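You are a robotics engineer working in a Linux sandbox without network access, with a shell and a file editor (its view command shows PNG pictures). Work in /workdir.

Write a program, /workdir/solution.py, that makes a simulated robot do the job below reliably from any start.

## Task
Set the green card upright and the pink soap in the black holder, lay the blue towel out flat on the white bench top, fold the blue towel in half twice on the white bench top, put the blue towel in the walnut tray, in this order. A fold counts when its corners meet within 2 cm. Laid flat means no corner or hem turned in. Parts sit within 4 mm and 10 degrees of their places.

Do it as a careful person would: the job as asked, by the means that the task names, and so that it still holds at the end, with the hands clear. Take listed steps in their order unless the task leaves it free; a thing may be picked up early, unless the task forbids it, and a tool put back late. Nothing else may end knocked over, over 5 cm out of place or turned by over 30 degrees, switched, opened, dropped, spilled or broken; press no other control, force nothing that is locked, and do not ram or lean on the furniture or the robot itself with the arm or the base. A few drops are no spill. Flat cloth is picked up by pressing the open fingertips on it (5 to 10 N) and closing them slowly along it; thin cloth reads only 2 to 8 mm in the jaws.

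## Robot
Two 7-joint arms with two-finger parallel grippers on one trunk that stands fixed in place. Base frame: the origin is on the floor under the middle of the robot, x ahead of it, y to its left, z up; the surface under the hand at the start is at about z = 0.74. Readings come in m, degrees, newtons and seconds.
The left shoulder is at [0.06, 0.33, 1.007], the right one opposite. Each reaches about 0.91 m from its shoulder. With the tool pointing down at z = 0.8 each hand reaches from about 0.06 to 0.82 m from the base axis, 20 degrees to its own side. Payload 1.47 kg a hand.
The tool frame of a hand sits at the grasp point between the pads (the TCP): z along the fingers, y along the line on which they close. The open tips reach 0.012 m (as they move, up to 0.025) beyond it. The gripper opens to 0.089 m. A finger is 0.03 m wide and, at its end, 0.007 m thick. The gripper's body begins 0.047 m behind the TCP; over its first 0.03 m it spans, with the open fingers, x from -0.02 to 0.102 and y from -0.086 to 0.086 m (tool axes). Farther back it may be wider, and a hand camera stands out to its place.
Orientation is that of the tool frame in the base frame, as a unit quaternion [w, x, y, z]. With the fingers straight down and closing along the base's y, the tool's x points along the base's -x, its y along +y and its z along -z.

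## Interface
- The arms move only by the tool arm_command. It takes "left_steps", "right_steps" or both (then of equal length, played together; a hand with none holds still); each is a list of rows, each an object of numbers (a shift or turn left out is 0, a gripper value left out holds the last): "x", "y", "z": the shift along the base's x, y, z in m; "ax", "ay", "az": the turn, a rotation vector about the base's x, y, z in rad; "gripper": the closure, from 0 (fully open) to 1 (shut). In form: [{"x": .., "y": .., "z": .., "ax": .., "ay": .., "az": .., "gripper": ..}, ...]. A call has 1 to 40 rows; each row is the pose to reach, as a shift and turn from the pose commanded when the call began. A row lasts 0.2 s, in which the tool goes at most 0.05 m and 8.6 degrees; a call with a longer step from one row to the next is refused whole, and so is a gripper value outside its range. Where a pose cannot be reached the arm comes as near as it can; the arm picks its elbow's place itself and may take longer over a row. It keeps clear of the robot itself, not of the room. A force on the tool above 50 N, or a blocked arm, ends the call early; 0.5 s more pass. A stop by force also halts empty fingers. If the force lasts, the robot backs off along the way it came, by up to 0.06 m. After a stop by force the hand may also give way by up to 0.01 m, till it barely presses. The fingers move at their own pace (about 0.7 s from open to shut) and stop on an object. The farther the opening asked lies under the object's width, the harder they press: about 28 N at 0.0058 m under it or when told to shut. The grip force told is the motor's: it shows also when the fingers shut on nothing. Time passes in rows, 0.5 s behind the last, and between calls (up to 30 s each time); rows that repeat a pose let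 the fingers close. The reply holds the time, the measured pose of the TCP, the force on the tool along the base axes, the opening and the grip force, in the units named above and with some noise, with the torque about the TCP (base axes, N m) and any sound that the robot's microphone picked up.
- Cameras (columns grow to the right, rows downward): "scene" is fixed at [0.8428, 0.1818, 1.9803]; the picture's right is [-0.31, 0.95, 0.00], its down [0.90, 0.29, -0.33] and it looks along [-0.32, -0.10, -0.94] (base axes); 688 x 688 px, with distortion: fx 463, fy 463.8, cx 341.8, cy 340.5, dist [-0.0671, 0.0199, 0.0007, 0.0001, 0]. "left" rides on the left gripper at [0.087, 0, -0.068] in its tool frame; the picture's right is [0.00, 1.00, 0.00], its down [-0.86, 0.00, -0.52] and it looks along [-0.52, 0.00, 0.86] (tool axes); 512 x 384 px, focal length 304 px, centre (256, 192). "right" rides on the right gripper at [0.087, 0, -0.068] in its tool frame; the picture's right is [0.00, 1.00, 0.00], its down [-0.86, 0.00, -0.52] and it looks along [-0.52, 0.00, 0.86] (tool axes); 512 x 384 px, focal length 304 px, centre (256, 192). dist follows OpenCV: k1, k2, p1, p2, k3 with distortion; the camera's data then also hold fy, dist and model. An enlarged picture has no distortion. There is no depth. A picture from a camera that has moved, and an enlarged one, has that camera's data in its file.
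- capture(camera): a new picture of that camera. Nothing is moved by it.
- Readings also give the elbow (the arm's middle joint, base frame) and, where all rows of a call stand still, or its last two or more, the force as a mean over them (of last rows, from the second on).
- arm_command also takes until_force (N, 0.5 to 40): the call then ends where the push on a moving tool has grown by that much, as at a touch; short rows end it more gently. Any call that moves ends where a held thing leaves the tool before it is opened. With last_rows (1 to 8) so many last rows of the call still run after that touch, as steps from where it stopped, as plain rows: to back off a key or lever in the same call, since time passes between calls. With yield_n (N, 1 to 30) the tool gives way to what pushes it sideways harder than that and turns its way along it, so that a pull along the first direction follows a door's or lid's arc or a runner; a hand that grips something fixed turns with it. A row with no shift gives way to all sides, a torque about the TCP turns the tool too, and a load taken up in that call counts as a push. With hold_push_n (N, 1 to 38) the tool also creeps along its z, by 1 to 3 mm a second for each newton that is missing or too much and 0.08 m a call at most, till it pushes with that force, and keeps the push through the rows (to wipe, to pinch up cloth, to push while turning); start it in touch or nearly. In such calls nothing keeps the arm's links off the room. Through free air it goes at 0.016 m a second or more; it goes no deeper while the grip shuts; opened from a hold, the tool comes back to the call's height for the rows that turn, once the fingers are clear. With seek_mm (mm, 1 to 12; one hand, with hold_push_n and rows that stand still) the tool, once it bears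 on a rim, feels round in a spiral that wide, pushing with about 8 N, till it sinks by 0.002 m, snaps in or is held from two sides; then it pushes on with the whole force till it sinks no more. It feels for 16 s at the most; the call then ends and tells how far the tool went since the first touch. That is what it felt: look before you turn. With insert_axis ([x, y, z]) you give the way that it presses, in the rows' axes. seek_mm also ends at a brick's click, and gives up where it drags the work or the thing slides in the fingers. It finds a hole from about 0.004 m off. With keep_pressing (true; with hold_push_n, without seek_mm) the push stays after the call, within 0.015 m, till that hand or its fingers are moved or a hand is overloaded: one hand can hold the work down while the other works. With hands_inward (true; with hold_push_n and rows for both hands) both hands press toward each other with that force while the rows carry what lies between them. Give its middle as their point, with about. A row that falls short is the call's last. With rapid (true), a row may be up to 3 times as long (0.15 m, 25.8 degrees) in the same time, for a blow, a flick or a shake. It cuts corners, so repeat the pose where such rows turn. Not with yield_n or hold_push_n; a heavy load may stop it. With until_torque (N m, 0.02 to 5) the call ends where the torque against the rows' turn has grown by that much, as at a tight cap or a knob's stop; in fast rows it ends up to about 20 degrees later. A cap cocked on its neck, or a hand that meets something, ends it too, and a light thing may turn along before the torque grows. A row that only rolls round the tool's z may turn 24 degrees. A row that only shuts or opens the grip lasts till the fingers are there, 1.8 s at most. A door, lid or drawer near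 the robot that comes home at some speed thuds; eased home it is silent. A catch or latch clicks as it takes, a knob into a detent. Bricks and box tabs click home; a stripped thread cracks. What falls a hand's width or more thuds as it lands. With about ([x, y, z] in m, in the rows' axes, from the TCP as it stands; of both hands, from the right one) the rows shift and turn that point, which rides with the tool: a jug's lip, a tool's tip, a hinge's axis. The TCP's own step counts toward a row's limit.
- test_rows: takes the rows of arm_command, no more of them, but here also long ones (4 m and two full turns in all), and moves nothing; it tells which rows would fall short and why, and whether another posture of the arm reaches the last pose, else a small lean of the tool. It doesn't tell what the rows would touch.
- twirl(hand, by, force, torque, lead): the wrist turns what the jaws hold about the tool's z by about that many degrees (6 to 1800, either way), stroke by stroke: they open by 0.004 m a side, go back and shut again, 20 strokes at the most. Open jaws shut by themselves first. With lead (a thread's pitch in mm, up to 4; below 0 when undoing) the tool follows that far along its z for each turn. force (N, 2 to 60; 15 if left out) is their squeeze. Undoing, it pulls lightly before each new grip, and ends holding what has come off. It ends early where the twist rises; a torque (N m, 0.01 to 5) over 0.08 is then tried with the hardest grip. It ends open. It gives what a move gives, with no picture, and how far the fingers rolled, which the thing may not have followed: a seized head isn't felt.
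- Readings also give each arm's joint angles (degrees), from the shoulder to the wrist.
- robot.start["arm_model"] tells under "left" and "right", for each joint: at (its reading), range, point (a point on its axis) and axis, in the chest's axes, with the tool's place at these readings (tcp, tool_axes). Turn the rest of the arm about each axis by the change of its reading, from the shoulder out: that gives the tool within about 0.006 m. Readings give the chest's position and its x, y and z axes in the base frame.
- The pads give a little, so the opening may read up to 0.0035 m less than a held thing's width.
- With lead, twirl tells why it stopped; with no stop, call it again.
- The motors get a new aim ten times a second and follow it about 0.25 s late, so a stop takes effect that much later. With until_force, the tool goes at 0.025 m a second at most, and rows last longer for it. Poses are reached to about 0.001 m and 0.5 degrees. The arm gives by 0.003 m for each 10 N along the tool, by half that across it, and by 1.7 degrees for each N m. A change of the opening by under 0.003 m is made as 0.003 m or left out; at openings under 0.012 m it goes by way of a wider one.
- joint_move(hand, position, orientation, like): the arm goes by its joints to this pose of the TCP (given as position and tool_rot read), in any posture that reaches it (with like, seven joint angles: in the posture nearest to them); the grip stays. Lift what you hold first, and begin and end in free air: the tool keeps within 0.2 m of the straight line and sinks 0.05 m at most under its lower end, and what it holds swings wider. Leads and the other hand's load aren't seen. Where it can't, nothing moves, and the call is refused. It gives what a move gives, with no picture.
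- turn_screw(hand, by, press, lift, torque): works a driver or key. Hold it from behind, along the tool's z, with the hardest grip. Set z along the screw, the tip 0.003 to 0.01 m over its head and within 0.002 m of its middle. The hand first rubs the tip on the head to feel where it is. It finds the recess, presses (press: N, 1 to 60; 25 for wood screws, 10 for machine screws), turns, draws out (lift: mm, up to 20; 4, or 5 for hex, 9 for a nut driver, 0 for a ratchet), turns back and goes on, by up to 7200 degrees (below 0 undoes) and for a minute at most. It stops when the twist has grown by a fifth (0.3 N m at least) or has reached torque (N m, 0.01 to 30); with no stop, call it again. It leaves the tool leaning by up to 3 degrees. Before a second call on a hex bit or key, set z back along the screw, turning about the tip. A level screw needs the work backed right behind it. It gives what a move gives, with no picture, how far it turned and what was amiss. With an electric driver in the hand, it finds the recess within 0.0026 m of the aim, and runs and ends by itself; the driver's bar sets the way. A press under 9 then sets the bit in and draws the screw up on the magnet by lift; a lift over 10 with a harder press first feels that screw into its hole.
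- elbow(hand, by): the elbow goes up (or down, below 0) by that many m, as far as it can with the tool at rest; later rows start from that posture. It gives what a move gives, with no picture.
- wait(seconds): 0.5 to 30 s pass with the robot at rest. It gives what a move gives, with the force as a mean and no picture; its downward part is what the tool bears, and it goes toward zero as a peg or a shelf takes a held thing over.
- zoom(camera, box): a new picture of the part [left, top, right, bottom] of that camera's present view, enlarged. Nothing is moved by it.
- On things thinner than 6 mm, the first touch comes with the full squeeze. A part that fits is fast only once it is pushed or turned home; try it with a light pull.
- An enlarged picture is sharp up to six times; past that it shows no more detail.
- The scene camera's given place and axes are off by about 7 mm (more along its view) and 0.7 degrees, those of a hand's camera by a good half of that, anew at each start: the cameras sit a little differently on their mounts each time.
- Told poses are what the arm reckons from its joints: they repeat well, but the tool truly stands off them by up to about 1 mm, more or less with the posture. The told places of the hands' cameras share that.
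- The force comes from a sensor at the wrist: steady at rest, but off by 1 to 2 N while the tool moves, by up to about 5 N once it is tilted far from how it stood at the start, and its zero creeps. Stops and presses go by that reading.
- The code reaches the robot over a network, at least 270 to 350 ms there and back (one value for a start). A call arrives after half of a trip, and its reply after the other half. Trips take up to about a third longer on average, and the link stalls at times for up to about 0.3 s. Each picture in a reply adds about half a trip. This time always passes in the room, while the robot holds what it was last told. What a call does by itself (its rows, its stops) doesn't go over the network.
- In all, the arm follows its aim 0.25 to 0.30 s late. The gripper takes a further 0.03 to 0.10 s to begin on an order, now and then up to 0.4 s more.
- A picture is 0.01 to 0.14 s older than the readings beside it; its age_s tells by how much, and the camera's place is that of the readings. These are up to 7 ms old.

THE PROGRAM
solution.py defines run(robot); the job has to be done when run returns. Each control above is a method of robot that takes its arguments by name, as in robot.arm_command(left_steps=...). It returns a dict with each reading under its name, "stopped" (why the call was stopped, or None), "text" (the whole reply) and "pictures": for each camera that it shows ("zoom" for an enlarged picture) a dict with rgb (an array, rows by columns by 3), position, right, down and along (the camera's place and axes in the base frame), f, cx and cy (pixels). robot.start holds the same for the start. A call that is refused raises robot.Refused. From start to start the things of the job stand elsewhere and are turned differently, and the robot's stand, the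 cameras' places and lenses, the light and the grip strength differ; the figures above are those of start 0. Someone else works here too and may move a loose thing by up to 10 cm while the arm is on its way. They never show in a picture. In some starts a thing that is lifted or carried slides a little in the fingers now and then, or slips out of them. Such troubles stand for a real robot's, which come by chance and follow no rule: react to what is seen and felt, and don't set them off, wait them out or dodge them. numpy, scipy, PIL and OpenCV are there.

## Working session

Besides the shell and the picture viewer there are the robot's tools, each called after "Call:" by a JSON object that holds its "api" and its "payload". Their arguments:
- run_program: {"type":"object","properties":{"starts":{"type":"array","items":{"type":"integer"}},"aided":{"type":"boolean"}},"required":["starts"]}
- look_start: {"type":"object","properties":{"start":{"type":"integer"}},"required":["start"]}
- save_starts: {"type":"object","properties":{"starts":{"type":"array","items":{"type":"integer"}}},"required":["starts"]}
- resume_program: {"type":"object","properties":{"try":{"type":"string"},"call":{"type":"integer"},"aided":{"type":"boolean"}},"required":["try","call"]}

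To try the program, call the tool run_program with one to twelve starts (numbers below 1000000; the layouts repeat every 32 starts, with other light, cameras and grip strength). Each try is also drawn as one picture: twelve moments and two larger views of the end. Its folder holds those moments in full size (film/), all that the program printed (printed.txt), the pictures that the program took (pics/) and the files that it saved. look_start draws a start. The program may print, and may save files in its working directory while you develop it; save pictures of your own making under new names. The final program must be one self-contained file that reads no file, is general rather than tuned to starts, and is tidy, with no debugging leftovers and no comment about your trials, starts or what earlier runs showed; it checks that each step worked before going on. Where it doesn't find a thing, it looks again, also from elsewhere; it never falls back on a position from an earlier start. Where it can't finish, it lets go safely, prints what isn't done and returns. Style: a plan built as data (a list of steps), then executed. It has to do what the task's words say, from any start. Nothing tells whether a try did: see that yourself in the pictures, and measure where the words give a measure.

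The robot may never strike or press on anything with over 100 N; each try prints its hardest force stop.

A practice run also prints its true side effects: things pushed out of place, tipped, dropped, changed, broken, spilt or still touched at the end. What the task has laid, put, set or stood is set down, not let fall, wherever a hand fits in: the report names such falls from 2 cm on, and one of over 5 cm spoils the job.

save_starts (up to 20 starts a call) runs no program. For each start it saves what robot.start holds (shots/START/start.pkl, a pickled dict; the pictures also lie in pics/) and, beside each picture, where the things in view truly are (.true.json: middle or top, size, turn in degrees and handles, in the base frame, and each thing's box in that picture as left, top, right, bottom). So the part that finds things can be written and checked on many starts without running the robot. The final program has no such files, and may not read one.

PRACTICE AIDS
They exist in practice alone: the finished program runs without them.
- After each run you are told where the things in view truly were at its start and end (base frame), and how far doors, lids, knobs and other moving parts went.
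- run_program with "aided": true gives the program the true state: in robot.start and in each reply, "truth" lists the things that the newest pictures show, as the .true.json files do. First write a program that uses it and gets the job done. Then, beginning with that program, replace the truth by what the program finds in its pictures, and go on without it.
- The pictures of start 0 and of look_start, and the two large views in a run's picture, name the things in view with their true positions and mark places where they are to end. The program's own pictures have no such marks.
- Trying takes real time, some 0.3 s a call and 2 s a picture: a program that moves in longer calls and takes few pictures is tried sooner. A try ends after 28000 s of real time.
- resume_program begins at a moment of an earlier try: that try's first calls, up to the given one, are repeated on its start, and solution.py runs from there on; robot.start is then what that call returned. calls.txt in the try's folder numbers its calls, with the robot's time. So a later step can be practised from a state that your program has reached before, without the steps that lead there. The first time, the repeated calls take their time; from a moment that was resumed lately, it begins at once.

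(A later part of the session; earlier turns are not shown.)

```bash
cd /workdir; cat src/h_cloth.py
```

```text
# ---------------------------------------------------------------- handling cloth

SIDE = {"left": 1, "right": -1}


class Room:
    """The free part of the bench."""

    def __init__(self, station):
        self.bench = station.bench
        self.shoulders = {h: chain.shoulder[:2] for h, chain in station.rig.chain.items()}
        self.grid = grid = Grid(self.bench.low - 0.4, self.bench.high + 0.3, 0.004)
        cells = np.insert(grid.places(np.ones(grid.shape, bool)), 2, TOP, axis=1)
        clutter = KDTree(np.vstack([station.clutter, (9, 9)])).query(cells[:, :2], distance_upper_bound=0.02)[0] < 0.01
        holder, tray = (np.all(np.abs(station.where(shape).inward(cells)[:, :2]) < shape.size[:2] / 2 + extra, axis=1)
                        for shape, extra in ((HOLDER, 0.006), (TRAY, 0.0)))
        self.space, self.headroom = self.distances(clutter | holder | tray), self.distances(clutter | holder)

    def distances(self, taken):
        taken = ndimage.binary_fill_holes(taken.reshape(self.grid.shape))
        return (ndimage.distance_transform_edt(~taken) - ndimage.distance_transform_edt(taken)) * self.grid.cell

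    def apart(self, places):
        """How far the arms, seen from above, keep from each other with the hands at these places."""
        gaps = []
        for hand in HANDS:
            arm, point = places[hand] - self.shoulders[hand], places[other(hand)] - self.shoulders[hand]
            share = np.clip(np.sum(arm * point, 1) / np.sum(arm * arm, 1), 0.0, 1.0)
            crossed = (SIDE[hand] * (arm[:, 0] * point[:, 1] - arm[:, 1] * point[:, 0]) > 0) & (share < 1)
            gaps.append(np.linalg.norm(point - share[:, None] * arm, axis=1) * np.where(crossed, -1, 1))
        return np.min(gaps, axis=0)

    def site(self, length, widths, reaches, pairs=(), yaws=range(-45, 46, 5), overhang=0.0, bare=None):
        """The best place for a patch of cloth with these widths along its length, after its cost.

        Each of `reaches` is a hand, a point of the patch and how far from the shoulder that may lie at most;
        each of `pairs` gives points at which the two hands have to be at once. The back end may overhang the bench.
        Where `bare` is given, only that point has to lie on the bare bench, and the rest may lie over the tray."""
        patch = np.array(list(product(np.linspace(-0.5, 0.5, 13), repeat=2)))
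        patch *= np.column_stack([np.full(len(patch), length), np.interp(patch[:, 0], np.linspace(-0.5, 0.5, len(widths)), widths)])
        centres = self.bench.low + np.array(list(product(np.arange(0.08, 0.42, 0.01), np.arange(0.3, 1.05, 0.01))))
        centres = centres[self.grid.read(self.space, centres) > 0.4 * self.grid.read(self.space, centres).max()]
        options = []
        for yaw in yaws:
            axes = turn(UP * math.radians(yaw))[:2, :2]
            points = centres[:, None] + patch @ axes.T
            space = self.grid.read(self.space, points).min(1)
            margin = self.bench.margin(points[:, patch[:, 0] >= overhang - length / 2]).min(1)
            cost = 3 * np.maximum(0.06 - space, 0) + 0.002 * abs(wrap(yaw, 180)) + 4 * np.maximum(0.29 - points[..., 0].min(1), 0)
            if bare is not None:
                space = np.minimum(self.grid.read(self.headroom, points).min(1) - 0.01,
                                   self.grid.read(self.space, centres + axes @ bare) - 0.06)
                margin = np.minimum(margin, self.bench.margin(centres + axes @ bare) - 0.05)
            cost += (100 * np.maximum(0.008 - space, 0) + 400 * np.maximum(-0.01 - space, 0)
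                     + 100 * np.maximum(0.015 - margin, 0) + 3 * np.maximum(0.05 - margin, 0))
            for hand, point, limit in reaches:
                reach = np.linalg.norm(centres + axes @ point - self.shoulders[hand], axis=1)
                cost += 2 * np.maximum(reach - limit + 0.1, 0) + 25 * np.abs(reach - np.clip(reach, 0.29, limit))
            for pair in pairs:
                cost += 15 * np.maximum(0.2 - self.apart({h: centres + axes @ point for h, point in pair.items()}), 0)
            options.append((cost.min(), yaw, centres[cost.argmin()]))
        cost, yaw, centre = min(options, key=lambda option: option[0])
        return cost, Frame.level(at_height(centre, TOP), yaw)


class Pinch:
    """Where and how cloth is taken. The fingers close across `hem`, which points from the grip along the held edge.

    The hand shifts by `sweep` while they close, so that one finger can stand still."""

    def __init__(self, place, hem, opening=0.05, force=8.0, tilt=(0.0, 0.0), height=0.008, sweep=(0.0, 0.0)):
        self.place, self.hem, self.tilt, self.sweep = (np.array(v, float) for v in (place, hem, tilt, sweep))
        self.opening, self.force, self.height = opening, force, height

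    @classmethod
    def at(cls, corner, along):
        """Across the one of a corner's hems that runs nearest to `along`."""
        hem, side = sorted(corner.edges, key=lambda edge: -edge @ along)
        return cls(corner.tip + 0.019 * hem + 0.021 * side, hem)


class Cloth:
    """Sees, pinches, carries and lays the towel."""

    def __init__(self, station):
        self.station, self.rig, self.eyes = station, station.rig, station.eyes
        self.holding = station.pinching
        self.centre, self.yaw = None, 0.0
        self.tray_slid = self.layered = False

    def make_room(self, points, wanted):
        """Slides the tray a little aside, but only once, where it is nearer to these points than is wanted. Returns whether."""
        tray = self.station.where(TRAY)
        local = tray.inward(np.insert(points, 2, TOP, axis=1))[:, :2]
        way, room = -np.sign(local[:, 1].mean()) * tray.axes[:, 1], Room(self.station)
        log('  tray gap', np.linalg.norm(np.maximum(np.abs(local) - TRAY.size[:2] / 2, 0), axis=1).min())  # DEV
        if (self.tray_slid or np.linalg.norm(np.maximum(np.abs(local) - TRAY.size[:2] / 2, 0), axis=1).min() > wanted
                or room.grid.read(room.headroom, TRAY.points(tray) + 0.04 * way).min() < 0.005):
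            return False

        def fingers():
            return Pinch((self.station.where(TRAY).origin + 0.065 * way)[:2], way[:2], 0.07, height=0.005)

        _, facing, hand = min((*self.approach(h, fingers()), h) for h in HANDS)
        self.hover({hand: fingers()}, {hand: facing})
        self.station.look_again(TRAY)
        pose = self.pose_for(hand, fingers(), facing)
        self.rig.go({hand: [pose.but(UP * 0.03)]})
        if not self.rig.move({hand: [pose]}, 0.025, until_force=4):
            self.tray_slid = True
            self.rig.go({hand: [self.rig.leaning(hand, pose.but(shift * way), way[:2]) for shift in (0.06, 0.045)]}, 0.04)
        self.rig.rise([hand], TOP + 0.14)
        self.station.survey()
        return True

    def park(self, but=(), back=0.0):
        self.station.park([h for h in HANDS if h not in self.holding and h not in but], back)

    def look(self, z=TOP + 0.005):
        """The towel's silhouette in the scene camera, with the free hands out of the way."""
        self.park()
        for _ in range(3):
            if self.centre is None:
                self.centre = self.find()
            view = self.eyes.look("scene", self.station.level_points(self.centre - 0.27, self.centre + 0.27, 2))
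            outline = Outline(view, self.centre, 0.36, z)
            dev_outline(self, view, outline)  # DEV
            if outline.area < 0.008:
                self.centre = None
                continue
            self.centre = (outline.border.min(0) + outline.border.max(0)) / 2
            if view.inside(view.project(np.insert(outline.border, 2, TOP, axis=1)), 3).mean() > 0.97:
                break
        if self.centre is None:
            raise Trouble("the blue towel is not to be seen")
        self.station.heap = outline.points[::9]
        return outline

    def sheet(self, z):
        """The silhouette of the flat or folded towel, and its corners."""
        outline = self.look(z)
        corners = outline.sheet(self.yaw)
        self.yaw = angle_of(corners[2].tip + corners[3].tip - corners[0].tip - corners[1].tip)
        return outline, corners

    def find(self):
        bench = self.station.bench
        for back in (0.0, 0.1):
            self.park(back=back)
            outline = Outline(self.eyes.look("scene"), (bench.low + bench.high) / 2, 0.72)
            if outline.area > 0.008:
                return outline.points.mean(0)
        raise Trouble("the blue towel is not to be seen")

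    def pose_for(self, hand, pinch, facing):
        """The open fingertips just over the cloth, both equally high unless the pinch has a tilt."""
        pose = Pose(at_height(pinch.place, TOP + pinch.height), angle_of(pinch.hem) + facing, pinch.tilt, pinch.opening)
        pose = self.rig.leaning(hand, pose, pinch.hem)
        return pose.but(UP * 0.012 * abs(pose.axes[2, 0]), opening=pinch.opening)

    def passable(self, hand, pose):
        """The pose, leaning as the arm needs it and raised over what stands on the bench."""
        obstacles = self.station.obstacles()
        for lift in np.arange(0.0, 0.06, 0.004):
            raised = self.rig.leaning(hand, pose.but(UP * lift))
            if raised.clearance(obstacles, 0.05) > 0.008:
                break
        if lift: log('  raised', hand, lift)  # DEV
        return raised

    def effort(self, hand, pose):
        roll = abs(self.rig.roll(hand, pose))
        return (roll / 180 + 0.3 * max(roll - 160, 0) + 10 * (roll > 172) + (np.linalg.norm(pose.lean) / 14) ** 2
                + 2000 * self.rig.chain[hand].overreach(pose.position, pose.lean))

    def approach(self, hand, pinch):
        """The better way round for the hand at a pinch, after its cost; above 10 it is not to be had."""
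        options, obstacles = [], self.station.obstacles()
        for facing in (180, 0):
            pose = self.pose_for(hand, pinch, facing)
            cost = (self.effort(hand, pose) + (facing == 0) + 1500 * max(0.008 - pose.clearance(obstacles, pinch.opening), 0)
                    + 500 * max(0.022 - self.station.bench.margin(pinch.place), 0))
            options.append((cost + (self.hindrance({hand: pose}) if other(hand) in self.holding else 0.0), facing))
        return min(options)

    def hindrance(self, poses):
        """What it costs that the arms come close to each other at these poses, or over them."""
        return 250 * max(0.05 - min(self.rig.gap({h: pose.but(UP * z) for h, pose in poses.items()}) for z in (0.0, 0.11)), 0)

    def crowding(self, pinches):
        return self.hindrance({h: self.pose_for(h, pinch, self.approach(h, pinch)[1]) for h, pinch in pinches.items()})

    def close_look(self, hand, corner, z=TOP + 0.005, within=0.035):
        """A corner as the hand's camera shows it, or None where it is not near its expected place."""
        view = self.eyes.look(hand, self.station.level_points(corner.tip - within - 0.04, corner.tip + within + 0.04, 2))
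        outline = Outline(view, corner.tip, within + 0.065, z)
        near = [c for c in outline.corners if np.linalg.norm(c.tip - corner.tip) < within and c.inward @ corner.inward > 0.85]
        dev_corner(self, hand, view, outline, corner, near)  # DEV
        return near[0] if near else None

    def layers(self, camera, corner, z):
        """At a corner of the folded towel: the tip of the top layer, and the tips that stand out furthest."""
        middle = corner.tip + 0.025 * corner.inward
        view = self.eyes.look(camera, self.station.level_points(middle - 0.075, middle + 0.075, 2))
        top, outer = Outline(view, middle, 0.1, z).layers(corner.inward)
        dev_layers(self, camera, view, corner, z, top, outer)  # DEV
        return top, outer

    def hover(self, pinches, facings):
        self.park(but=pinches)
        self.rig.travel({h: self.pose_for(h, p, facings[h]).but(z=TOP + 0.1, opening=p.opening) for h, p in pinches.items()})

    def take_corners(self, corners, hems):
        """Hovers over corners, looks at them closely and pinches each across a hem. Returns them as last seen."""
        pinches = {h: Pinch.at(corner, hems[h]) for h, corner in corners.items()}
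        facings = {h: self.approach(h, pinch)[1] for h, pinch in pinches.items()}
        self.hover(pinches, facings)
        closer = {h: self.close_look(h, corner) for h, corner in corners.items()}
        if not all(closer.values()):
            raise Trouble("a corner of the towel is not where it was")
        self.pinch({h: Pinch.at(corner, hems[h]) for h, corner in closer.items()}, facings)
        return closer

    def pinch(self, pinches, facings, feel=False):
        """Lowers the open fingertips, presses them on the cloth and closes them slowly."""
        poses = {h: self.pose_for(h, pinch, facings[h]) for h, pinch in pinches.items()}
        above = {h: self.rig.leaning(h, pose.but(z=TOP + 0.06, opening=pose.opening)) for h, pose in poses.items()}
        self.rig.go({h: [above[h]] + [poses[h]] * (not feel) for h in poses}, 0.12)
        if feel:
            self.rig.move({h: [pose] for h, pose in poses.items()}, 0.025, until_force=3)
        shares = np.r_[np.zeros(4), np.linspace(0, 1, 10 if any(p.sweep.any() for p in pinches.values()) else 4)[1:]]
        rows = {h: [self.rig.pose(h).but(at_height(p.sweep * min(1.1 * share, 1), 0.0), opening=p.opening * (1 - share))
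                    for share in shares] for h, p in pinches.items()}
        self.holding.update(facings)
        self.rig.play(rows, hold_push_n=max(p.force for p in pinches.values()))
        show(self.rig, 'pinched lean %s' % [round(np.linalg.norm(p.lean)) for p in poses.values()])  # DEV
        self.check_grips()

    def walk(self, hand, pinch, facing, step):
        """Presses the open fingertips on the top layer and moves it by a step, first with one finger, then with the other."""
        pose, shares = self.pose_for(hand, pinch, facing), np.r_[np.zeros(3), np.linspace(0, 1, 11), 1.0]
        self.rig.go({hand: [pose]}, 0.12)
        self.rig.play({hand: [pose.but(at_height(step * share, 0.0), opening=pinch.opening - np.linalg.norm(step) * (1 - abs(1 - 2 * share)))
                              for share in shares]}, hold_push_n=pinch.force)
        self.rig.rise([hand], TOP + 0.1, 0.1)

    def empty_hands(self):
        return [h for h in self.holding if self.rig.opening(h) < 0.0018]

    def check_grips(self):
        if self.empty_hands():
            raise Trouble("the fingers hold no cloth")

    def let_go(self, hands, opening=0.05, sweep=np.zeros(3)):
        """Opens the hands and lifts them. With a sweep the rear fingers tip the held edge over that way."""
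        rows = {h: [self.rig.leaning(h, self.rig.pose(h).but(sweep * share, opening=opening))
                    for share in ((0.25, 0.5, 0.75, 1.0) if sweep.any() else (0.0, 0.0))] for h in hands}
        for hand in rows:
            self.holding.pop(hand, None)
        if rows:
            self.rig.play(rows)
            self.rig.rise(rows, TOP + 0.14)

    def put_down(self):
        """Lowers whatever cloth is held onto free bench and lets go of it."""
        self.let_go(self.empty_hands())
        try:
            if self.holding and (self.edge()[0][2] > TOP + 0.05 or self.station.bench.margin(self.edge()[0]) < 0.02):
                self.park()
                site = Room(self.station).site(0.34, [0.3], [(h, (0.1, SIDE[h] * 0.1), 0.7) for h in self.holding])[1]
                self.raise_grips()
                self.centre = site.origin[:2]
                self.carry(site, [(-0.05, 0.35), (0.1, 0.035)], 0.2 * (len(self.holding) - 1))
        finally:
            self.let_go(self.holding)

    def edge(self):
        """The middle, direction and span of what the hands hold."""
        places = [self.rig.position(h) for h in HANDS if h in self.holding]
        line = places[0] - places[-1]
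        return np.mean(places, 0), wrap(angle_of(line) - 90), np.linalg.norm(line[:2])

    def path(self, stops, twist=0.0):
        """The holding hands' poses through these stops: each a middle, a direction and a span of the held edge."""
        middle, yaw, span = self.edge()
        last, line = np.r_[middle, yaw if len(self.holding) == 2 else stops[0][1], span], []
        for index, (middle, yaw, span) in enumerate(stops):
            stop = np.r_[middle, yaw, span]
            count = math.ceil(max(np.linalg.norm((stop - last)[:3]) / 0.085, abs(stop[3] - last[3]) / 20, 1))
            line += [(last + share * (stop - last), (1 - share) * (index == 0)) for share in np.linspace(0, 1, count + 1)[1:]]
            last = stop
        paths = {}
        for hand, facing in self.holding.items():
            places = [stop[:3] + at_height(SIDE[hand] * stop[4] / 2 * across(direction(stop[3])), 0.0) for stop, _ in line]
            azimuths = np.array([self.rig.chain[hand].azimuth(place) for place in places])
            rolls = np.array([stop[3] for stop, _ in line]) - 90 * SIDE[hand] + facing + twist - azimuths
            rolls = np.unwrap(np.r_[self.rig.roll(hand, self.rig.pose(hand)), rolls], period=360)
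            rolls = np.clip(rolls[1:] + (rolls[0] - rolls[1]) * np.array([lag for _, lag in line]), -160, 160)
            paths[hand] = [self.passable(hand, Pose(*pose)) for pose in zip(places, azimuths + rolls)]
        return paths

    def carry(self, site, stops, span=0.0, twist=0.0):
        """Takes the held edge along a site's middle line, through stops given by their place along it and height."""
        self.rig.go(self.path([(site.outward((x, 0.0, z)), wrap(site.yaw, 180), span) for x, z in stops], twist), 0.22)
        self.check_grips()

    def raise_grips(self, z=TOP + 0.11):
        self.rig.go({h: [self.rig.leaning(h, self.rig.pose(h).but(z=max(z, self.rig.position(h)[2])))] for h in self.holding}, 0.15)
        self.rig.raise_elbows(self.holding)
        self.check_grips()

    def stretch(self, limit):
        """Draws the hands apart till the cloth is taut. Returns the span."""
        middle, yaw, _ = self.edge()
        stopped = self.rig.move(self.path([(middle, yaw, limit)]), 0.025, until_force=2)
        show(self.rig, f'stretched {self.edge()[2]:.3f}')  # DEV
        self.check_grips()
        return self.edge()[2] if stopped else limit
```

```bash
cd /workdir; cat src/j_fold.py src/k_plan.py
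```

```text
# ---------------------------------------------------------------- folding the towel and putting it away

class Folder:
    """Folds the near end of the flat towel onto the far end, then its right side onto its left, and puts it in the tray."""

    DRAG = 0.01               # how far a fold draws the lower layers towards the crease
    SPRING = (0.041, 0.064)   # how far an edge springs forward when it is let go, in the first and the second fold
    SKEW = 0.003              # the upper half is laid to the left by part of what the second crease takes up
    CREEP = 0.004             # how far the upper layers creep forward when the pile is lifted and laid down
    TILT = 14.0               # with this tilt one fingertip is on the bench and the other on the pile
    BITE = 0.08               # the opening at which the folded towel is taken
    FLOOR = 0.005             # the height of the tray's floor
    MEET = 0.017              # how far apart corners may look that meet
    LIFT = [(0.04, 0.075, -10)]
    BEYOND = [(0.21, 0.075, -38)]
    LAY = [(0.1, 0.075, -38), (0.06, 0.045, -35), (0.047, 0.022, -10)]

    def __init__(self, cloth):
        self.cloth, self.rig, self.station, self.eyes = cloth, cloth.rig, cloth.station, cloth.eyes
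        self.spring, self.overhang = self.SPRING[1], 0.0

    def arch(self, starts, ends, shares, leans):
        """Poses on the arches along which the hands turn cloth over; they come upright on the way, but for `leans`."""
        paths = {h: [] for h in starts}
        for (hand, start), share in product(starts.items(), shares):
            way = ends[hand] - start.position
            position = (start.position + way * (share + (1 - math.cos(math.pi * share)) / 2) / 2
                        + UP * 0.35 * np.linalg.norm(way) * math.sin(math.pi * share))
            lean = (1 - share) * start.lean + share * leans.get(hand, 0.0)
            paths[hand].append(self.cloth.passable(hand, start.but(position=position, lean=lean)))
        return paths

    def turn_over(self, bases, aim, z, leans):
        """Carries the held edge over to two corners and lets go where `aim` says. Returns the corners as seen on the way."""
        starts = {h: self.rig.pose(h) for h in HANDS}
        self.rig.go(self.arch(starts, aim(bases), np.linspace(0.1, 0.7, 6), leans), 0.12)
        self.cloth.check_grips()
        seen = {h: self.cloth.close_look(h, corner, z, 0.05) for h, corner in bases.items()}
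        if not any(seen.values()):
            raise Trouble("the towel's corners are not where they were")
        bases = {h: seen[h] or bases[h].moved(seen[other(h)].tip - bases[other(h)].tip) for h in HANDS}
        self.rig.go(self.arch(starts, aim(bases), (0.8, 0.9, 1.0), leans), 0.08)
        self.cloth.check_grips()
        dev_over(self, bases)  # DEV
        self.cloth.let_go(HANDS)
        self.cloth.layered = True
        return bases

    def pull(self, corners, way):
        """The shift by which the flat towel is drawn in by its near hem, so that the folds are in reach and have room."""
        room, (near_left, near_right, far_right, far_left) = Room(self.station), (corner.tip for corner in corners)
        space = partial(room.grid.read, room.space)
        cloth = np.linspace(np.linspace(near_left, near_right, 15), np.linspace(far_left, far_right, 15), 21)

        def cost(shift):
            moved, swept = cloth + shift, min(space(cloth + share * shift).min() for share in np.linspace(0.2, 1, 5))
            far, reach = moved[-1, :, 0].max(), np.linalg.norm(moved[10, [-1, 0]] - list(room.shoulders.values()), axis=1)
            return (100 * (max(0.004 - swept, 0) + max(0.19 - moved[0, :, 0].min(), 0) + max(0.05 - room.bench.margin(moved[10]).min(), 0))
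                    + 10 * max(0.045 - space(moved[10:, -1]).min(), 0) + 2 * max(0.03 - space(moved[10:, 0]).min(), 0)
                    + max(far - 0.605, 4 * (0.605 - far)) + 2 * max(reach.max() - 0.72, 0) + abs(shift @ across(way)))

        return min((back * (side * across(way) - way) for back in np.arange(0, 0.25, 0.01) for side in np.linspace(-0.24, 0.24, 13)), key=cost)

    def first_fold(self):
        near_left, near_right, far_right, far_left = corners = self.cloth.sheet(TOP + 0.005)[1]
        hem, way = unit(near_right.tip - near_left.tip), direction(self.cloth.yaw)
        self.cloth.take_corners({"left": near_left, "right": near_right}, {"left": hem, "right": -hem})
        span, pull = self.cloth.edge()[2], self.pull(corners, way)
        log('  pull', (pull @ way).round(3), (pull @ across(way)).round(3))  # DEV
        self.rig.go({h: [self.cloth.passable(h, self.rig.pose(h).but(at_height(pull * share, 0.0), z=TOP + 0.025))
                         for share in (0.1, 0.55, 1.0)] for h in HANDS}, 0.15)

        def aim(bases):
            side = unit(bases["left"].tip - bases["right"].tip)
            centre = (bases["left"].tip + bases["right"].tip) / 2 + self.SPRING[0] * across(side) + self.SKEW * side
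            side = direction(angle_of(side) + math.degrees(self.SKEW / 0.2))
            return {h: at_height(centre + SIDE[h] * span / 2 * side, TOP + 0.017) for h in HANDS}

        shift = pull - way * self.DRAG
        self.cloth.centre = self.cloth.centre + shift + way * LENGTH / 4
        self.turn_over({"left": far_left.moved(shift), "right": far_right.moved(shift)}, aim, TOP + 0.005, {})

    def side_pinches(self, near, far, lean, swing):
        """The two grips on the right side of the once folded towel.

        The far one takes both layers. The near one, by the crease, may be swung round and lean away from the other."""
        hem = unit(near.tip - far.tip)
        inward, line = across(-hem), direction(angle_of(-hem) + swing)
        return [Pinch(near.tip - 0.028 * hem + 0.019 * inward, line, tilt=lean * line, height=0.013, sweep=0.021 * across(line)),
                Pinch(far.tip + 0.022 * hem + 0.017 * inward, hem, tilt=self.TILT * inward, height=0.017, sweep=0.021 * inward)]

    def share_out(self, near, far, way):
        """For the second fold: the near and the far hand, the near one's lean and swing, and which way round each is."""
        options = []
        for hands, lean, swing in product((HANDS, HANDS[::-1]), range(0, 33, 8), (0, -20, -40, 20)):
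            pinches = dict(zip(hands, self.side_pinches(near, far, lean, swing)))
            costs, facings = zip(*(self.cloth.approach(h, pinch) for h, pinch in pinches.items()))
            starts = {h: self.cloth.pose_for(h, pinches[h], facing) for h, facing in zip(hands, facings)}
            paths = self.arch(starts, {h: start.position + at_height(0.21 * way, 0.04) for h, start in starts.items()},
                              (0.0, 0.5, 1.0), {hands[0]: pinches[hands[0]].tilt})
            stages = [dict(zip(hands, poses)) for poses in zip(*paths.values())]
            stages.append({h: self.rig.leaning(h, start.but(z=TOP + 0.13)) for h, start in starts.items()})
            cost = (sum(costs) + abs(swing) / 15 + sum(self.cloth.effort(h, path[-1]) for h, path in paths.items())
                    + 600 * max(0.035 - min(self.rig.gap(stage, False) for stage in stages), 0)
                    + 40 * max(-min(self.rig.gap(stage) for stage in stages), 0))
            options.append((cost, hands, (lean, swing), dict(zip(hands, facings))))
        log('  second fold', min(options, key=lambda option: option[0]))  # DEV
        return min(options, key=lambda option: option[0])[1:]

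    def second_fold(self):
        self.cloth.make_room(self.right_side(), 0.028)
        near_left, near_right, far_right, far_left = self.cloth.sheet(TOP + 0.01)[1]
        way = across(direction(self.cloth.yaw))
        (near, far), style, facings = self.share_out(near_right, far_right, way)
        self.cloth.hover(dict(zip((near, far), self.side_pinches(near_right, far_right, *style))), facings)
        closer = [self.cloth.close_look(h, corner, TOP + 0.008) for h, corner in ((near, near_right), (far, far_right))]
        if not closer[1]:
            raise Trouble("a corner of the towel is not where it was")
        closer[0] = closer[0] or near_right.moved(closer[1].tip - far_right.tip)
        pinches = dict(zip((near, far), self.side_pinches(*closer, *style)))
        self.cloth.pinch(pinches, facings)
        span = self.cloth.edge()[2]

        def aim(bases):
            hem = unit(bases[near].tip - bases[far].tip)
            place = bases[far].tip + 0.02 * hem + self.spring * across(hem)
            return {far: at_height(place, TOP + 0.06), near: at_height(place + span * hem, TOP + 0.06)}

        shift = way * self.DRAG / 2
        self.cloth.centre = self.cloth.centre + shift + way * WIDTH / 4
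        bases = {near: near_left.moved(shift), far: far_left.moved(shift)}
        base = self.turn_over(bases, aim, TOP + 0.01, {near: pinches[near].tilt})[far]
        corner = far_left.moved(base.tip - far_left.tip)
        self.overhang = ((self.cloth.layers(far, corner, TOP + 0.015)[1] - base.tip) @ way).max()
        log('  overhang %.1f' % (self.overhang * 1000))  # DEV
        self.spring += np.clip(self.overhang - 0.004, -0.008, 0.016) / 2
        self.even_out()

    def lag(self, z):
        """The open corner of the pile, and how far the top layer stays behind it."""
        corner = self.cloth.sheet(z)[1][3]
        top, outer = self.cloth.layers("scene", corner, z)
        return corner, ((outer - top) @ across(direction(self.cloth.yaw))).max()

    def even_out(self):
        """Lifts the pile by its crease and lays it down again a little aside, which lets the top layer catch up."""
        def aside(towel):
            return towel @ Frame.level((0.0, -0.065, 0.0), 0)

        for limit in (0.012, 0.0145):
            corner, lag = self.lag(TOP + 0.018)
            dev_state(self, 'lag %.1f' % (lag * 1000))  # DEV
            if lag < limit or self.overhang + self.CREEP > self.MEET:
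                return
            room, path = Room(self.station), self.right_side() - 0.085 * across(direction(self.cloth.yaw))
            if min(room.grid.read(room.space, path).min(), room.bench.margin(path).min()) < 0.025:
                return self.smooth(corner, 0.0)
            hand, towel = self.take_crease(aside, self.LAY)
            self.rig.go({hand: self.carrying(hand, self.cloth.holding[hand], towel, self.LIFT)}, 0.12)
            self.lay(hand, aside(towel))

    def smooth(self, corner, floor):
        """Walks the top layer out to the open corner with two fingertips, in strokes, till it follows no further."""
        along = direction(self.cloth.yaw)
        way, lags = across(along), [1.0, 1.0]

        def stroke(top):
            return Pinch(top - 0.027 * along - 0.034 * way, -along, 0.042, 4.0, height=floor + 0.018)

        _, facing, hand = min((*self.cloth.approach(h, stroke(corner.tip)), h) for h in HANDS)
        for _ in range(4):
            self.cloth.hover({hand: stroke(corner.tip - 0.01 * way)}, {hand: facing})
            top, outer = self.cloth.layers(hand, corner, TOP + floor + 0.018)
            lags.append(((outer - top) @ way).max())
            if lags[-1] < 0.012 or lags[-1] > lags[-3] - 0.003:
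                break
            self.cloth.walk(hand, stroke(top), facing, min(lags[-1] - 0.003, 0.016) * way)
            corner = corner.moved(outer[1] - corner.tip)

    def spread(self, corner, z):
        """How far apart the layers' tips are at a corner."""
        tips = np.vstack(self.cloth.layers("scene", corner, z))
        return distance_matrix(tips, tips).max()

    def folded(self, sides, open_corners, z):
        """Whether the towel has its near, right, far and left side of these lengths, and its corners meet."""
        outline, corners = self.cloth.sheet(z)
        tips = np.array([corner.tip for corner in corners])
        lengths, filled = np.linalg.norm(tips - np.roll(tips, -1, 0), axis=1), outline.area / cv2.contourArea(tips.astype(np.float32))
        log('  sides', (lengths * 1000).round(1), 'filled %.3f yaw %.0f' % (filled, self.cloth.yaw), tips.mean(0).round(3))  # DEV
        dev_measure(self, tips)  # DEV
        log('  plain', outline.plain)  # DEV
        return (np.all(np.abs(lengths - sides) < 0.02) and 0.94 < filled < 1.16 and outline.plain
                and all(self.spread(corners[index], z) < self.MEET for index in open_corners))

    def folded_once(self):
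        """Whether the first fold is good, and leaves room for the fingers beside it."""
        if not self.folded((0.295, 0.215, 0.3, 0.215), (2, 3), TOP + 0.01):
            return False
        room = Room(self.station)
        return not self.cloth.tray_slid or room.grid.read(room.space, self.right_side()).min() > 0.018

    def right_side(self):
        _, near, far, _ = self.cloth.sheet(TOP + 0.01)[1]
        return np.linspace(near.tip, far.tip, 12)

    def folded_twice(self, floor=0.0):
        return self.folded((0.14, 0.217, 0.14, 0.217), (3,), TOP + floor + 0.018) and self.overhang < self.MEET

    def crease_pinch(self, towel):
        """The grip on the middle of the second crease: one finger holds the pile down while the other pushes the crease up."""
        along, inward = towel.axes[:2, :2].T
        return Pinch(towel.origin[:2] + (self.BITE / 2 - 0.008) * inward, -along, self.BITE, 10.0,
                     self.TILT * inward, 0.015, (self.BITE - 0.02) / 2 * inward)

    def bed(self, towel):
        """Where the middle of the crease is to lie in the tray."""
        tray = self.station.where(TRAY)
        return Frame.level(tray.origin, towel.yaw + wrap(tray.yaw - towel.yaw, 180)) @ Frame.level((0.0, -WIDTH / 4, 0.0), 0)

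    def carrying(self, hand, facing, towel, stops):
        """Poses of the hand that holds the crease, each by its distance from the place of the crease, its height and its lean."""
        return [self.rig.leaning(hand, Pose(towel.outward((0.0, y, z)), towel.yaw + facing - 180, lean * towel.axes[:2, 1]),
                                 towel.axes[:2, 0]) for y, z, lean in stops]

    def take_crease(self, bed, stops):
        """Pinches all layers at the second crease, with the hand that best carries it to a bed. Returns the hand and the crease."""
        _, near, far, _ = (corner.tip for corner in self.cloth.sheet(TOP + 0.015)[1])
        towel, options = Frame.level(at_height((near + far) / 2, TOP), angle_of(far - near)), []
        for hand in HANDS:
            cost, facing = self.cloth.approach(hand, self.crease_pinch(towel))
            path = self.carrying(hand, facing, towel, self.LIFT) + self.carrying(hand, facing, bed(towel), stops)
            options.append((cost + sum(self.cloth.effort(hand, pose) for pose in path) + 3 * (hand == "left"), hand, facing))
        log('  carrier', options)  # DEV
        _, hand, facing = min(options)
        self.cloth.hover({hand: self.crease_pinch(towel)}, {hand: facing})
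        outline = Outline(self.eyes.look(hand), towel.origin, 0.08, TOP + 0.015)
        edge = towel.inward(np.insert(outline.border[outline.known], 2, TOP, axis=1))
        edge = edge[(np.abs(edge[:, 0]) < 0.04) & (np.abs(edge[:, 1]) < 0.025), 1]
        if len(edge) < 8:
            raise Trouble("the towel's crease is not where it was")
        towel.origin += np.median(edge) * towel.axes[:, 1]
        self.cloth.pinch({hand: self.crease_pinch(towel)}, {hand: facing})
        if self.rig.opening(hand) < 0.012:
            self.spread_crease(hand, towel)
            raise Trouble("the fingers hold only some of the layers")
        return hand, towel

    def spread_crease(self, hand, towel):
        """Lets go of the crease the way it was taken."""
        pose, travel = self.rig.pose(hand), self.BITE - 0.02
        self.rig.play({hand: [pose.but(-towel.axes[:, 1] * share * travel / 2, opening=0.02 + share * travel)
                              for share in (0.25, 0.5, 0.75, 1.0)]})
        self.cloth.let_go([hand], self.BITE)

    def lay(self, hand, bed, approach=()):
        """Lays the pile down, crease last; the fingers lean so that the hanging layers do not shift."""
        self.rig.go({hand: self.carrying(hand, self.cloth.holding[hand], bed, [*approach, *self.LAY])}, 0.08)
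        self.cloth.check_grips()
        self.cloth.centre, self.cloth.yaw = bed.outward((0.0, WIDTH / 4, 0.0))[:2], bed.yaw
        self.overhang += self.CREEP
        self.spread_crease(hand, bed)

    def put_away(self):
        hand, towel = self.take_crease(self.bed, self.BEYOND + self.LAY)
        path = partial(self.carrying, hand, self.cloth.holding[hand])
        self.rig.go({hand: path(towel, self.LIFT) + path(self.bed(towel), self.BEYOND)}, 0.12)
        self.cloth.check_grips()
        self.station.look_again(TRAY)
        self.lay(hand, self.bed(towel), self.BEYOND)
        corner, lag = self.lag(TOP + self.FLOOR + 0.018)
        dev_state(self, 'tray lag %.1f' % (lag * 1000))  # DEV
        if lag > 0.0145:
            self.smooth(corner, self.FLOOR)

    def in_tray(self):
        self.station.look_again(TRAY)
        border = np.insert(self.cloth.look(TOP + 0.02).border, 2, TOP, axis=1)
        over = (np.abs(self.station.where(TRAY).inward(border)) - TRAY.size / 2)[:, :2].max()
        log('  over the rim', round(over * 1000, 1))  # DEV
        return over < -0.004 and self.folded_twice(self.FLOOR)


# ---------------------------------------------------------------- the plan

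PATIENCE = 3000.0   # the seconds after which the work is not begun anew


class Step(NamedTuple):
    words: str
    act: Callable
    check: Callable
    tries: int
    builds_on_last: bool = False
    lasts: Callable = None


def plan(fitter, spreader, folder):
    return [Step("get ready", fitter.station.prepare, fitter.station.ready, 3),
            Step("set the green card upright in the black holder", partial(fitter.place, CARD_PART),
                 partial(fitter.seated, CARD_PART), 10, lasts=partial(fitter.in_holder, CARD_PART)),
            Step("set the pink soap in the black holder", partial(fitter.place, SOAP_PART),
                 partial(fitter.seated, SOAP_PART), 10, lasts=partial(fitter.in_holder, SOAP_PART)),
            Step("lay the blue towel out flat", spreader.spread, spreader.lies_flat, 40),
            Step("fold the blue towel in half", folder.first_fold, folder.folded_once, 12, builds_on_last=True),
            Step("fold the blue towel in half again", folder.second_fold, folder.folded_twice, 10, builds_on_last=True),
            Step("put the blue towel in the walnut tray", folder.put_away, folder.in_tray, 6, builds_on_last=True)]


def attempt(action):
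    """What an action returns, or None where it went wrong."""
    try:
        return action()
    except Exception as trouble:
        log('TROUBLE', trouble if isinstance(trouble, Trouble) else traceback.format_exc())  # DEV
        print("trouble:", trouble)
        return None


def execute(steps, station, cloth):
    """Works through the steps, going back as far as a failure has undone them. Returns those that are left."""
    index, tries = 0, [0] * len(steps)
    index = dev_begin(station, cloth)  # DEV
    while index < len(steps) and tries[index] < steps[index].tries:
        step = steps[index]
        if station.rig.state["clock"] > PATIENCE and not step.builds_on_last:
            break
        tries[index] += 1
        dev_step(station, cloth, index, step)  # DEV
        attempt(step.act)
        attempt(cloth.put_down)
        attempt(station.survey)
        if attempt(step.check):
            index += 1
        else:
            log('FAILED', step.words)  # DEV
            while steps[index].builds_on_last and not attempt(steps[index - 1].check):
                index -= 1
        index = next((i for i, done in enumerate(steps[:index]) if done.lasts and not attempt(done.lasts)), index)
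    return steps[index:]


def run(robot):
    station = Station(robot)
    fitter, cloth = Fitter(station), Cloth(station)
    left = execute(plan(fitter, Spreader(cloth), Folder(cloth)), station, cloth)
    for action in (fitter.put_back, cloth.put_down, station.park):
        attempt(action)
    dev_end(station, cloth, left)  # DEV
    for step in left:
        print("not done:", step.words)
```

```bash
cd /workdir; cat src/i_flat.py; cat lg.sh
```

```text
# ---------------------------------------------------------------- laying the towel out

class Spreader:
    """Lays the towel out flat: it finds its way to the two corners of a short hem, lifts them and draws the rest out."""

    SHORT, LONG = 0.31, 0.44   # the most that the grips on a short and on a long hem are apart
    HALF = np.array([LENGTH, WIDTH]) / 2

    def __init__(self, cloth):
        self.cloth, self.rig, self.station = cloth, cloth.rig, cloth.station
        self.twists = cycle((0, 70, -70, 180))
        self.doubts, self.failed = {}, []
        self.room = self.site = self.trails = self.kept = None

    def choose_site(self):
        self.room = Room(self.station)
        self.trails = {h: self.trail_site(h) for h in HANDS}
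        reaches = [(h, (end * (LENGTH / 2 - 0.04), SIDE[h] * 0.13), limit) for h in HANDS for end, limit in ((1, 0.82), (-1, 0.72))]
        cost, self.site = self.room.site(LENGTH, [WIDTH], reaches)
        log('  flat site', round(cost, 2), self.site.origin[:2].round(2), round(self.site.yaw))  # DEV

    def trail_site(self, anchor):
        """Where one hand can draw the towel out behind it so that the other gets at its corners, after the cost."""
        free = other(anchor)
        reaches = [(anchor, (0.21, 0.0), 0.68), (anchor, (-0.25, 0.0), 0.8), (free, (0.2, 0.0), 0.76), (free, (0.02, 0.0), 0.72)]
        pairs = [{anchor: (-0.25, 0.0), free: point} for point in ((0.02, 0.06), (0.02, -0.06), (0.2, 0.0))]
        return self.room.site(0.52, [0.1, 0.24, 0.24], reaches, pairs, range(-180, 180, 10), 0.09)

    def wide_site(self, anchor, span):
        """Where the hands can lay a long hem or a diagonal so that the free hand then gets at the next corner, after the cost."""
        widths, options = [0.24 if span > self.LONG else span + 0.04, span + 0.04], []
        for way in (-1, 1):
            ends = [{h: (x, SIDE[h] * way * span / 2) for h in HANDS} for x in (-0.19, 0.13)]
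            corner = (-0.1, SIDE[anchor] * way * (widths[0] / 2 - 0.02))
            reaches = [(h, end[h], limit) for h in HANDS for end, limit in zip(ends, (0.85, 0.8))] + [(other(anchor), corner, 0.77)]
            yaws = np.arange(-60, 61, 10) + 90 * (1 - way)
            options.append(self.room.site(0.29, widths, reaches, ends + [{**ends[1], other(anchor): corner}], yaws, bare=corner))
        return min(options, key=lambda option: option[0])

    def cost(self, hand, corner, along):
        tried = sum(np.linalg.norm(place - corner.tip) < 0.012 for place in self.failed)
        return self.cloth.approach(hand, Pinch.at(corner, along))[0] + corner.doubt + 3 * tried

    def take(self, corners, hems):
        self.failed += [corner.tip for corner in corners.values()]
        self.doubts.update({h: corner.doubt for h, corner in corners.items()})
        self.doubts.update({h: corner.doubt for h, corner in self.cloth.take_corners(corners, hems).items()})
        self.cloth.raise_grips()
        self.failed.clear()
        dev_held(self.cloth)  # DEV

    def take_pair(self, outline):
        """Takes two free corners, if there are such; best those that a whole short hem joins."""
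        options = []
        for left, right in product([c for c in outline.corners if c.doubt < 2.5], repeat=2):
            span, along = np.linalg.norm(right.tip - left.tip), unit(right.tip - left.tip)
            if span > 0.19 and along[1] < 0.4:
                corners, hems = {"left": left, "right": right}, {"left": along, "right": -along}
                cost = (sum(self.cost(h, corners[h], hems[h]) + corners[h].doubt + 10 * (1 - (corners[h].edges @ hems[h]).max())
                            for h in HANDS) + 3 * (1 + along[1]) + 80 * max(0.28 - span, 0) + 4 * (span > self.SHORT)
                        + self.cloth.crowding({h: Pinch.at(corners[h], hems[h]) for h in HANDS}))
                options.append((cost, corners, hems))
        cost, corners, hems = min(options, key=lambda option: option[0], default=(99, None, None))
        log('  pair', round(cost, 1), np.round([o[0] for o in options], 1))  # DEV
        if cost < 16:
            self.take(corners, hems)
        return cost < 16

    def handicap(self, hand):
        """How much worse this hand is placed than the other to draw the towel out."""
        return 2 * max(self.trails[hand][0] - self.trails[other(hand)][0], 0)

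    def take_on_top(self, pinches):
        """Makes the handiest of these pinches on top of the heap. Returns the hand."""
        options = [(*self.cloth.approach(h, pinch), h, pinch) for h in HANDS for pinch in pinches]
        _, facing, hand, pinch = min(options, key=lambda option: option[0] + self.handicap(option[2]))
        self.cloth.hover({hand: pinch}, {hand: facing})
        self.cloth.pinch({hand: pinch}, {hand: facing}, feel=True)
        return hand

    def peel(self):
        """Takes the top layer alone at the open corner of a folded towel."""
        self.cloth.layered = False
        corner = self.cloth.sheet(TOP + 0.012)[1][3]
        tip = self.cloth.layers("scene", corner, TOP + 0.015)[0]
        hand = self.take_on_top([Pinch(tip + 0.02 * hem + 0.026 * side, hem, 0.04, 5.0) for hem, side in permutations(corner.edges)])
        self.doubts[hand] = 1.0
        self.cloth.raise_grips()
        dev_held(self.cloth)  # DEV

    def take_first(self, outline):
        """Takes a free corner, if there is one."""
        options = [(self.cost(h, c, hem) + self.handicap(h), h, c, hem) for h in HANDS for c in outline.corners for hem in c.edges]
        cost, hand, corner, hem = min(options, key=lambda option: option[0], default=(99, None, None, None))
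        if cost < 10:
            self.take({hand: corner}, {hand: hem})
        return cost < 10

    def take_second(self, outline, reach=1.0, limit=17):
        """Takes another corner with the free hand, best one that a short hem joins to the held one."""
        anchor, = self.cloth.holding
        hand, held, options = other(anchor), self.rig.position(anchor)[:2], []
        for corner in outline.corners:
            span = np.linalg.norm(held - corner.tip)
            for hem in corner.edges if 0.16 < span < reach and corner.doubt < 5 else []:
                joined = hem @ unit(held - corner.tip) > 0.85
                cost = corner.doubt + 2 * (not joined) + 4 * (span > self.SHORT) + 60 * max(0.225 - span, 0)
                options.append((cost + self.cost(hand, corner, hem), corner, hem))
        cost, corner, hem = min(options, key=lambda option: option[0], default=(99, None, None))
        dev_trail(self.cloth, outline, 'second')  # DEV
        log('  second', round(cost, 1), np.round([o[0] for o in options], 1))  # DEV
        if cost < limit:
            self.take({hand: corner}, {hand: hem})
        return cost < limit

    def haul(self, outline):
        """Draws the heap to where both hands get at it, and so also changes its shape."""
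        goal = self.room.site(0.34, [0.3], [(h, (0.1, 0.0), 0.68) for h in HANDS])[1].origin[:2]
        depth = ndimage.distance_transform_edt(outline.mask) * outline.grid.cell
        places = outline.grid.places((depth > 0.025) & (depth < 0.035))
        middle = outline.points.mean(0)
        way = goal - middle if np.linalg.norm(goal - middle) > 0.05 else direction(np.random.uniform(0, 360)) * 0.08
        hand = self.take_on_top([Pinch(places[np.argmax(places @ way)], direction(angle), 0.06) for angle in (0, 45, 90, 135)])
        pose = self.rig.pose(hand).but(lean=(0.0, 0.0))
        self.rig.go({hand: [self.rig.leaning(hand, pose.but(at_height(way * share, 0.0), z=TOP + z))
                            for share, z in ((0.1, 0.07), (0.9, 0.07), (1.0, 0.03))]}, 0.15)
        self.cloth.let_go([hand])

    def trail(self):
        """Lets the towel hang from one corner and draws it out over the bench."""
        anchor, = self.cloth.holding
        site = self.trails[anchor][1]
        self.cloth.park()
        self.cloth.raise_grips()
        self.cloth.carry(site, [(0.21, 0.55), (0.2, 0.5), (-0.2, 0.08), (-0.25, 0.04)], twist=next(self.twists) * -SIDE[anchor])
        self.cloth.centre = site.origin[:2]

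    def hang(self):
        """Lifts the two held corners and finds out how far apart they are."""
        start = max(-0.29, 0.2 - self.site.origin[0])
        self.cloth.carry(self.site, [(-0.1, 0.3), (start, 0.46)], float(np.clip(self.cloth.edge()[2] - 0.02, 0.2, 0.36)))
        return self.cloth.stretch(0.5)

    def lay_wide(self, span):
        """Lays a long hem or a diagonal down, so that the other corners show, and keeps one end of it."""
        sites = {h: self.wide_site(h, span) for h in HANDS}
        self.kept = min(HANDS, key=lambda h: sites[h][0] + self.doubts[h] + (h == self.kept))
        log('  wide', self.kept, {h: (round(c, 1), s.origin[:2].round(2).tolist(), round(s.yaw)) for h, (c, s) in sites.items()})  # DEV
        site, drop = sites[self.kept][1], 0.27 if span < self.LONG else 0.23
        stops = [(-0.17, 0.4), (-0.19, drop + 0.01), (-0.1, drop - 0.025), (-0.04, drop - 0.08), (0.09, 0.06), (0.13, 0.025)]
        self.cloth.carry(site, stops, span - 0.01)
        self.cloth.centre = site.origin[:2]
        self.cloth.let_go([other(self.kept)])

    def draw_out(self, span):
        """Draws the towel, held by a short hem, away from the robot onto the bench; its lower hem meets the top trailing."""
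        start, end = self.site.inward(self.cloth.edge()[0])[0], LENGTH / 2 - 0.045
        stops = [(start + 0.01, 0.43), (start + 0.12, 0.395), (start + 0.2, 0.33), (end - 0.05, 0.06), (end, 0.014)]
        self.cloth.carry(self.site, stops, span - 0.006)
        self.cloth.let_go(HANDS, sweep=0.035 * self.site.axes[:, 0])
        self.cloth.centre, self.cloth.yaw = self.site.origin[:2], wrap(self.site.yaw, 180)

    def advance(self):
        """One move towards a flat towel, by what the hands hold. Returns whether it ended with the towel drawn out."""
        if self.cloth.layered:
            self.peel()
        elif not self.cloth.holding:
            outline = self.cloth.look()
            if not self.take_pair(outline) and not self.take_first(outline):
                self.haul(outline)
        elif len(self.cloth.holding) == 1:
            self.trail()
            self.take_second(self.cloth.look())
        else:
            span = self.hang()
            if span < 0.285:
                self.draw_out(span)
                return True
            self.lay_wide(span)
            outline = self.cloth.look()
            spare = sum(corner.doubt < 1 for corner in outline.corners) > 1
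            if not self.take_second(outline, self.SHORT, 7 if spare else 14) and spare:
                self.cloth.let_go(list(self.cloth.holding))
        return False

    def lies_flat(self):
        outline, corners = self.cloth.sheet(TOP + 0.005)
        tips = np.array([corner.tip for corner in corners])
        spans = np.linalg.norm(tips[[0, 1, 2, 3, 0, 1]] - tips[[1, 2, 3, 0, 2, 3]], axis=1)
        full = np.array([WIDTH, LENGTH] * 2 + [math.hypot(WIDTH, LENGTH)] * 2)
        scale = np.clip(np.median(spans / full), 0.985, 1.015)
        filled = outline.area / cv2.contourArea(tips.astype(np.float32))
        log('  flat?', ((spans / scale - full) * 1000).round(), round(scale, 3), round(filled, 3))  # DEV
        dev_measure(self, tips)  # DEV
        return np.all(np.abs(spans / scale - full) < 0.013) and 0.96 < filled < 1.04

    def spread(self):
        self.choose_site()
        if self.cloth.make_room(self.site.outward(self.station.level_points(-self.HALF, self.HALF) - UP * TOP)[:, :2], 0.022):
            self.choose_site()
        for _ in range(12):
            try:
                if self.advance():
                    return
            except Trouble as trouble:
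                show(self.rig, f'trouble {trouble}')  # DEV
                self.cloth.let_go(self.cloth.empty_hands())
        raise Trouble("no short hem of the towel could be taken")
#!/bin/bash
# lg.sh RUN [starts]
r=$1; shift
for d in runs/${r}_start*; do s=${d##*start}; if [ $# -gt 0 ] && ! [[ " $* " == *" $s "* ]]; then continue; fi; echo "== $s"; grep -v -E '^(in hand|   err|lowered|true up)' $d/log.txt | sed -E 's/F=\[[^]]*\] //g; s/ +/ /g; s/; the commanded.*one//' | cut -c1-${W:-170}; done
```

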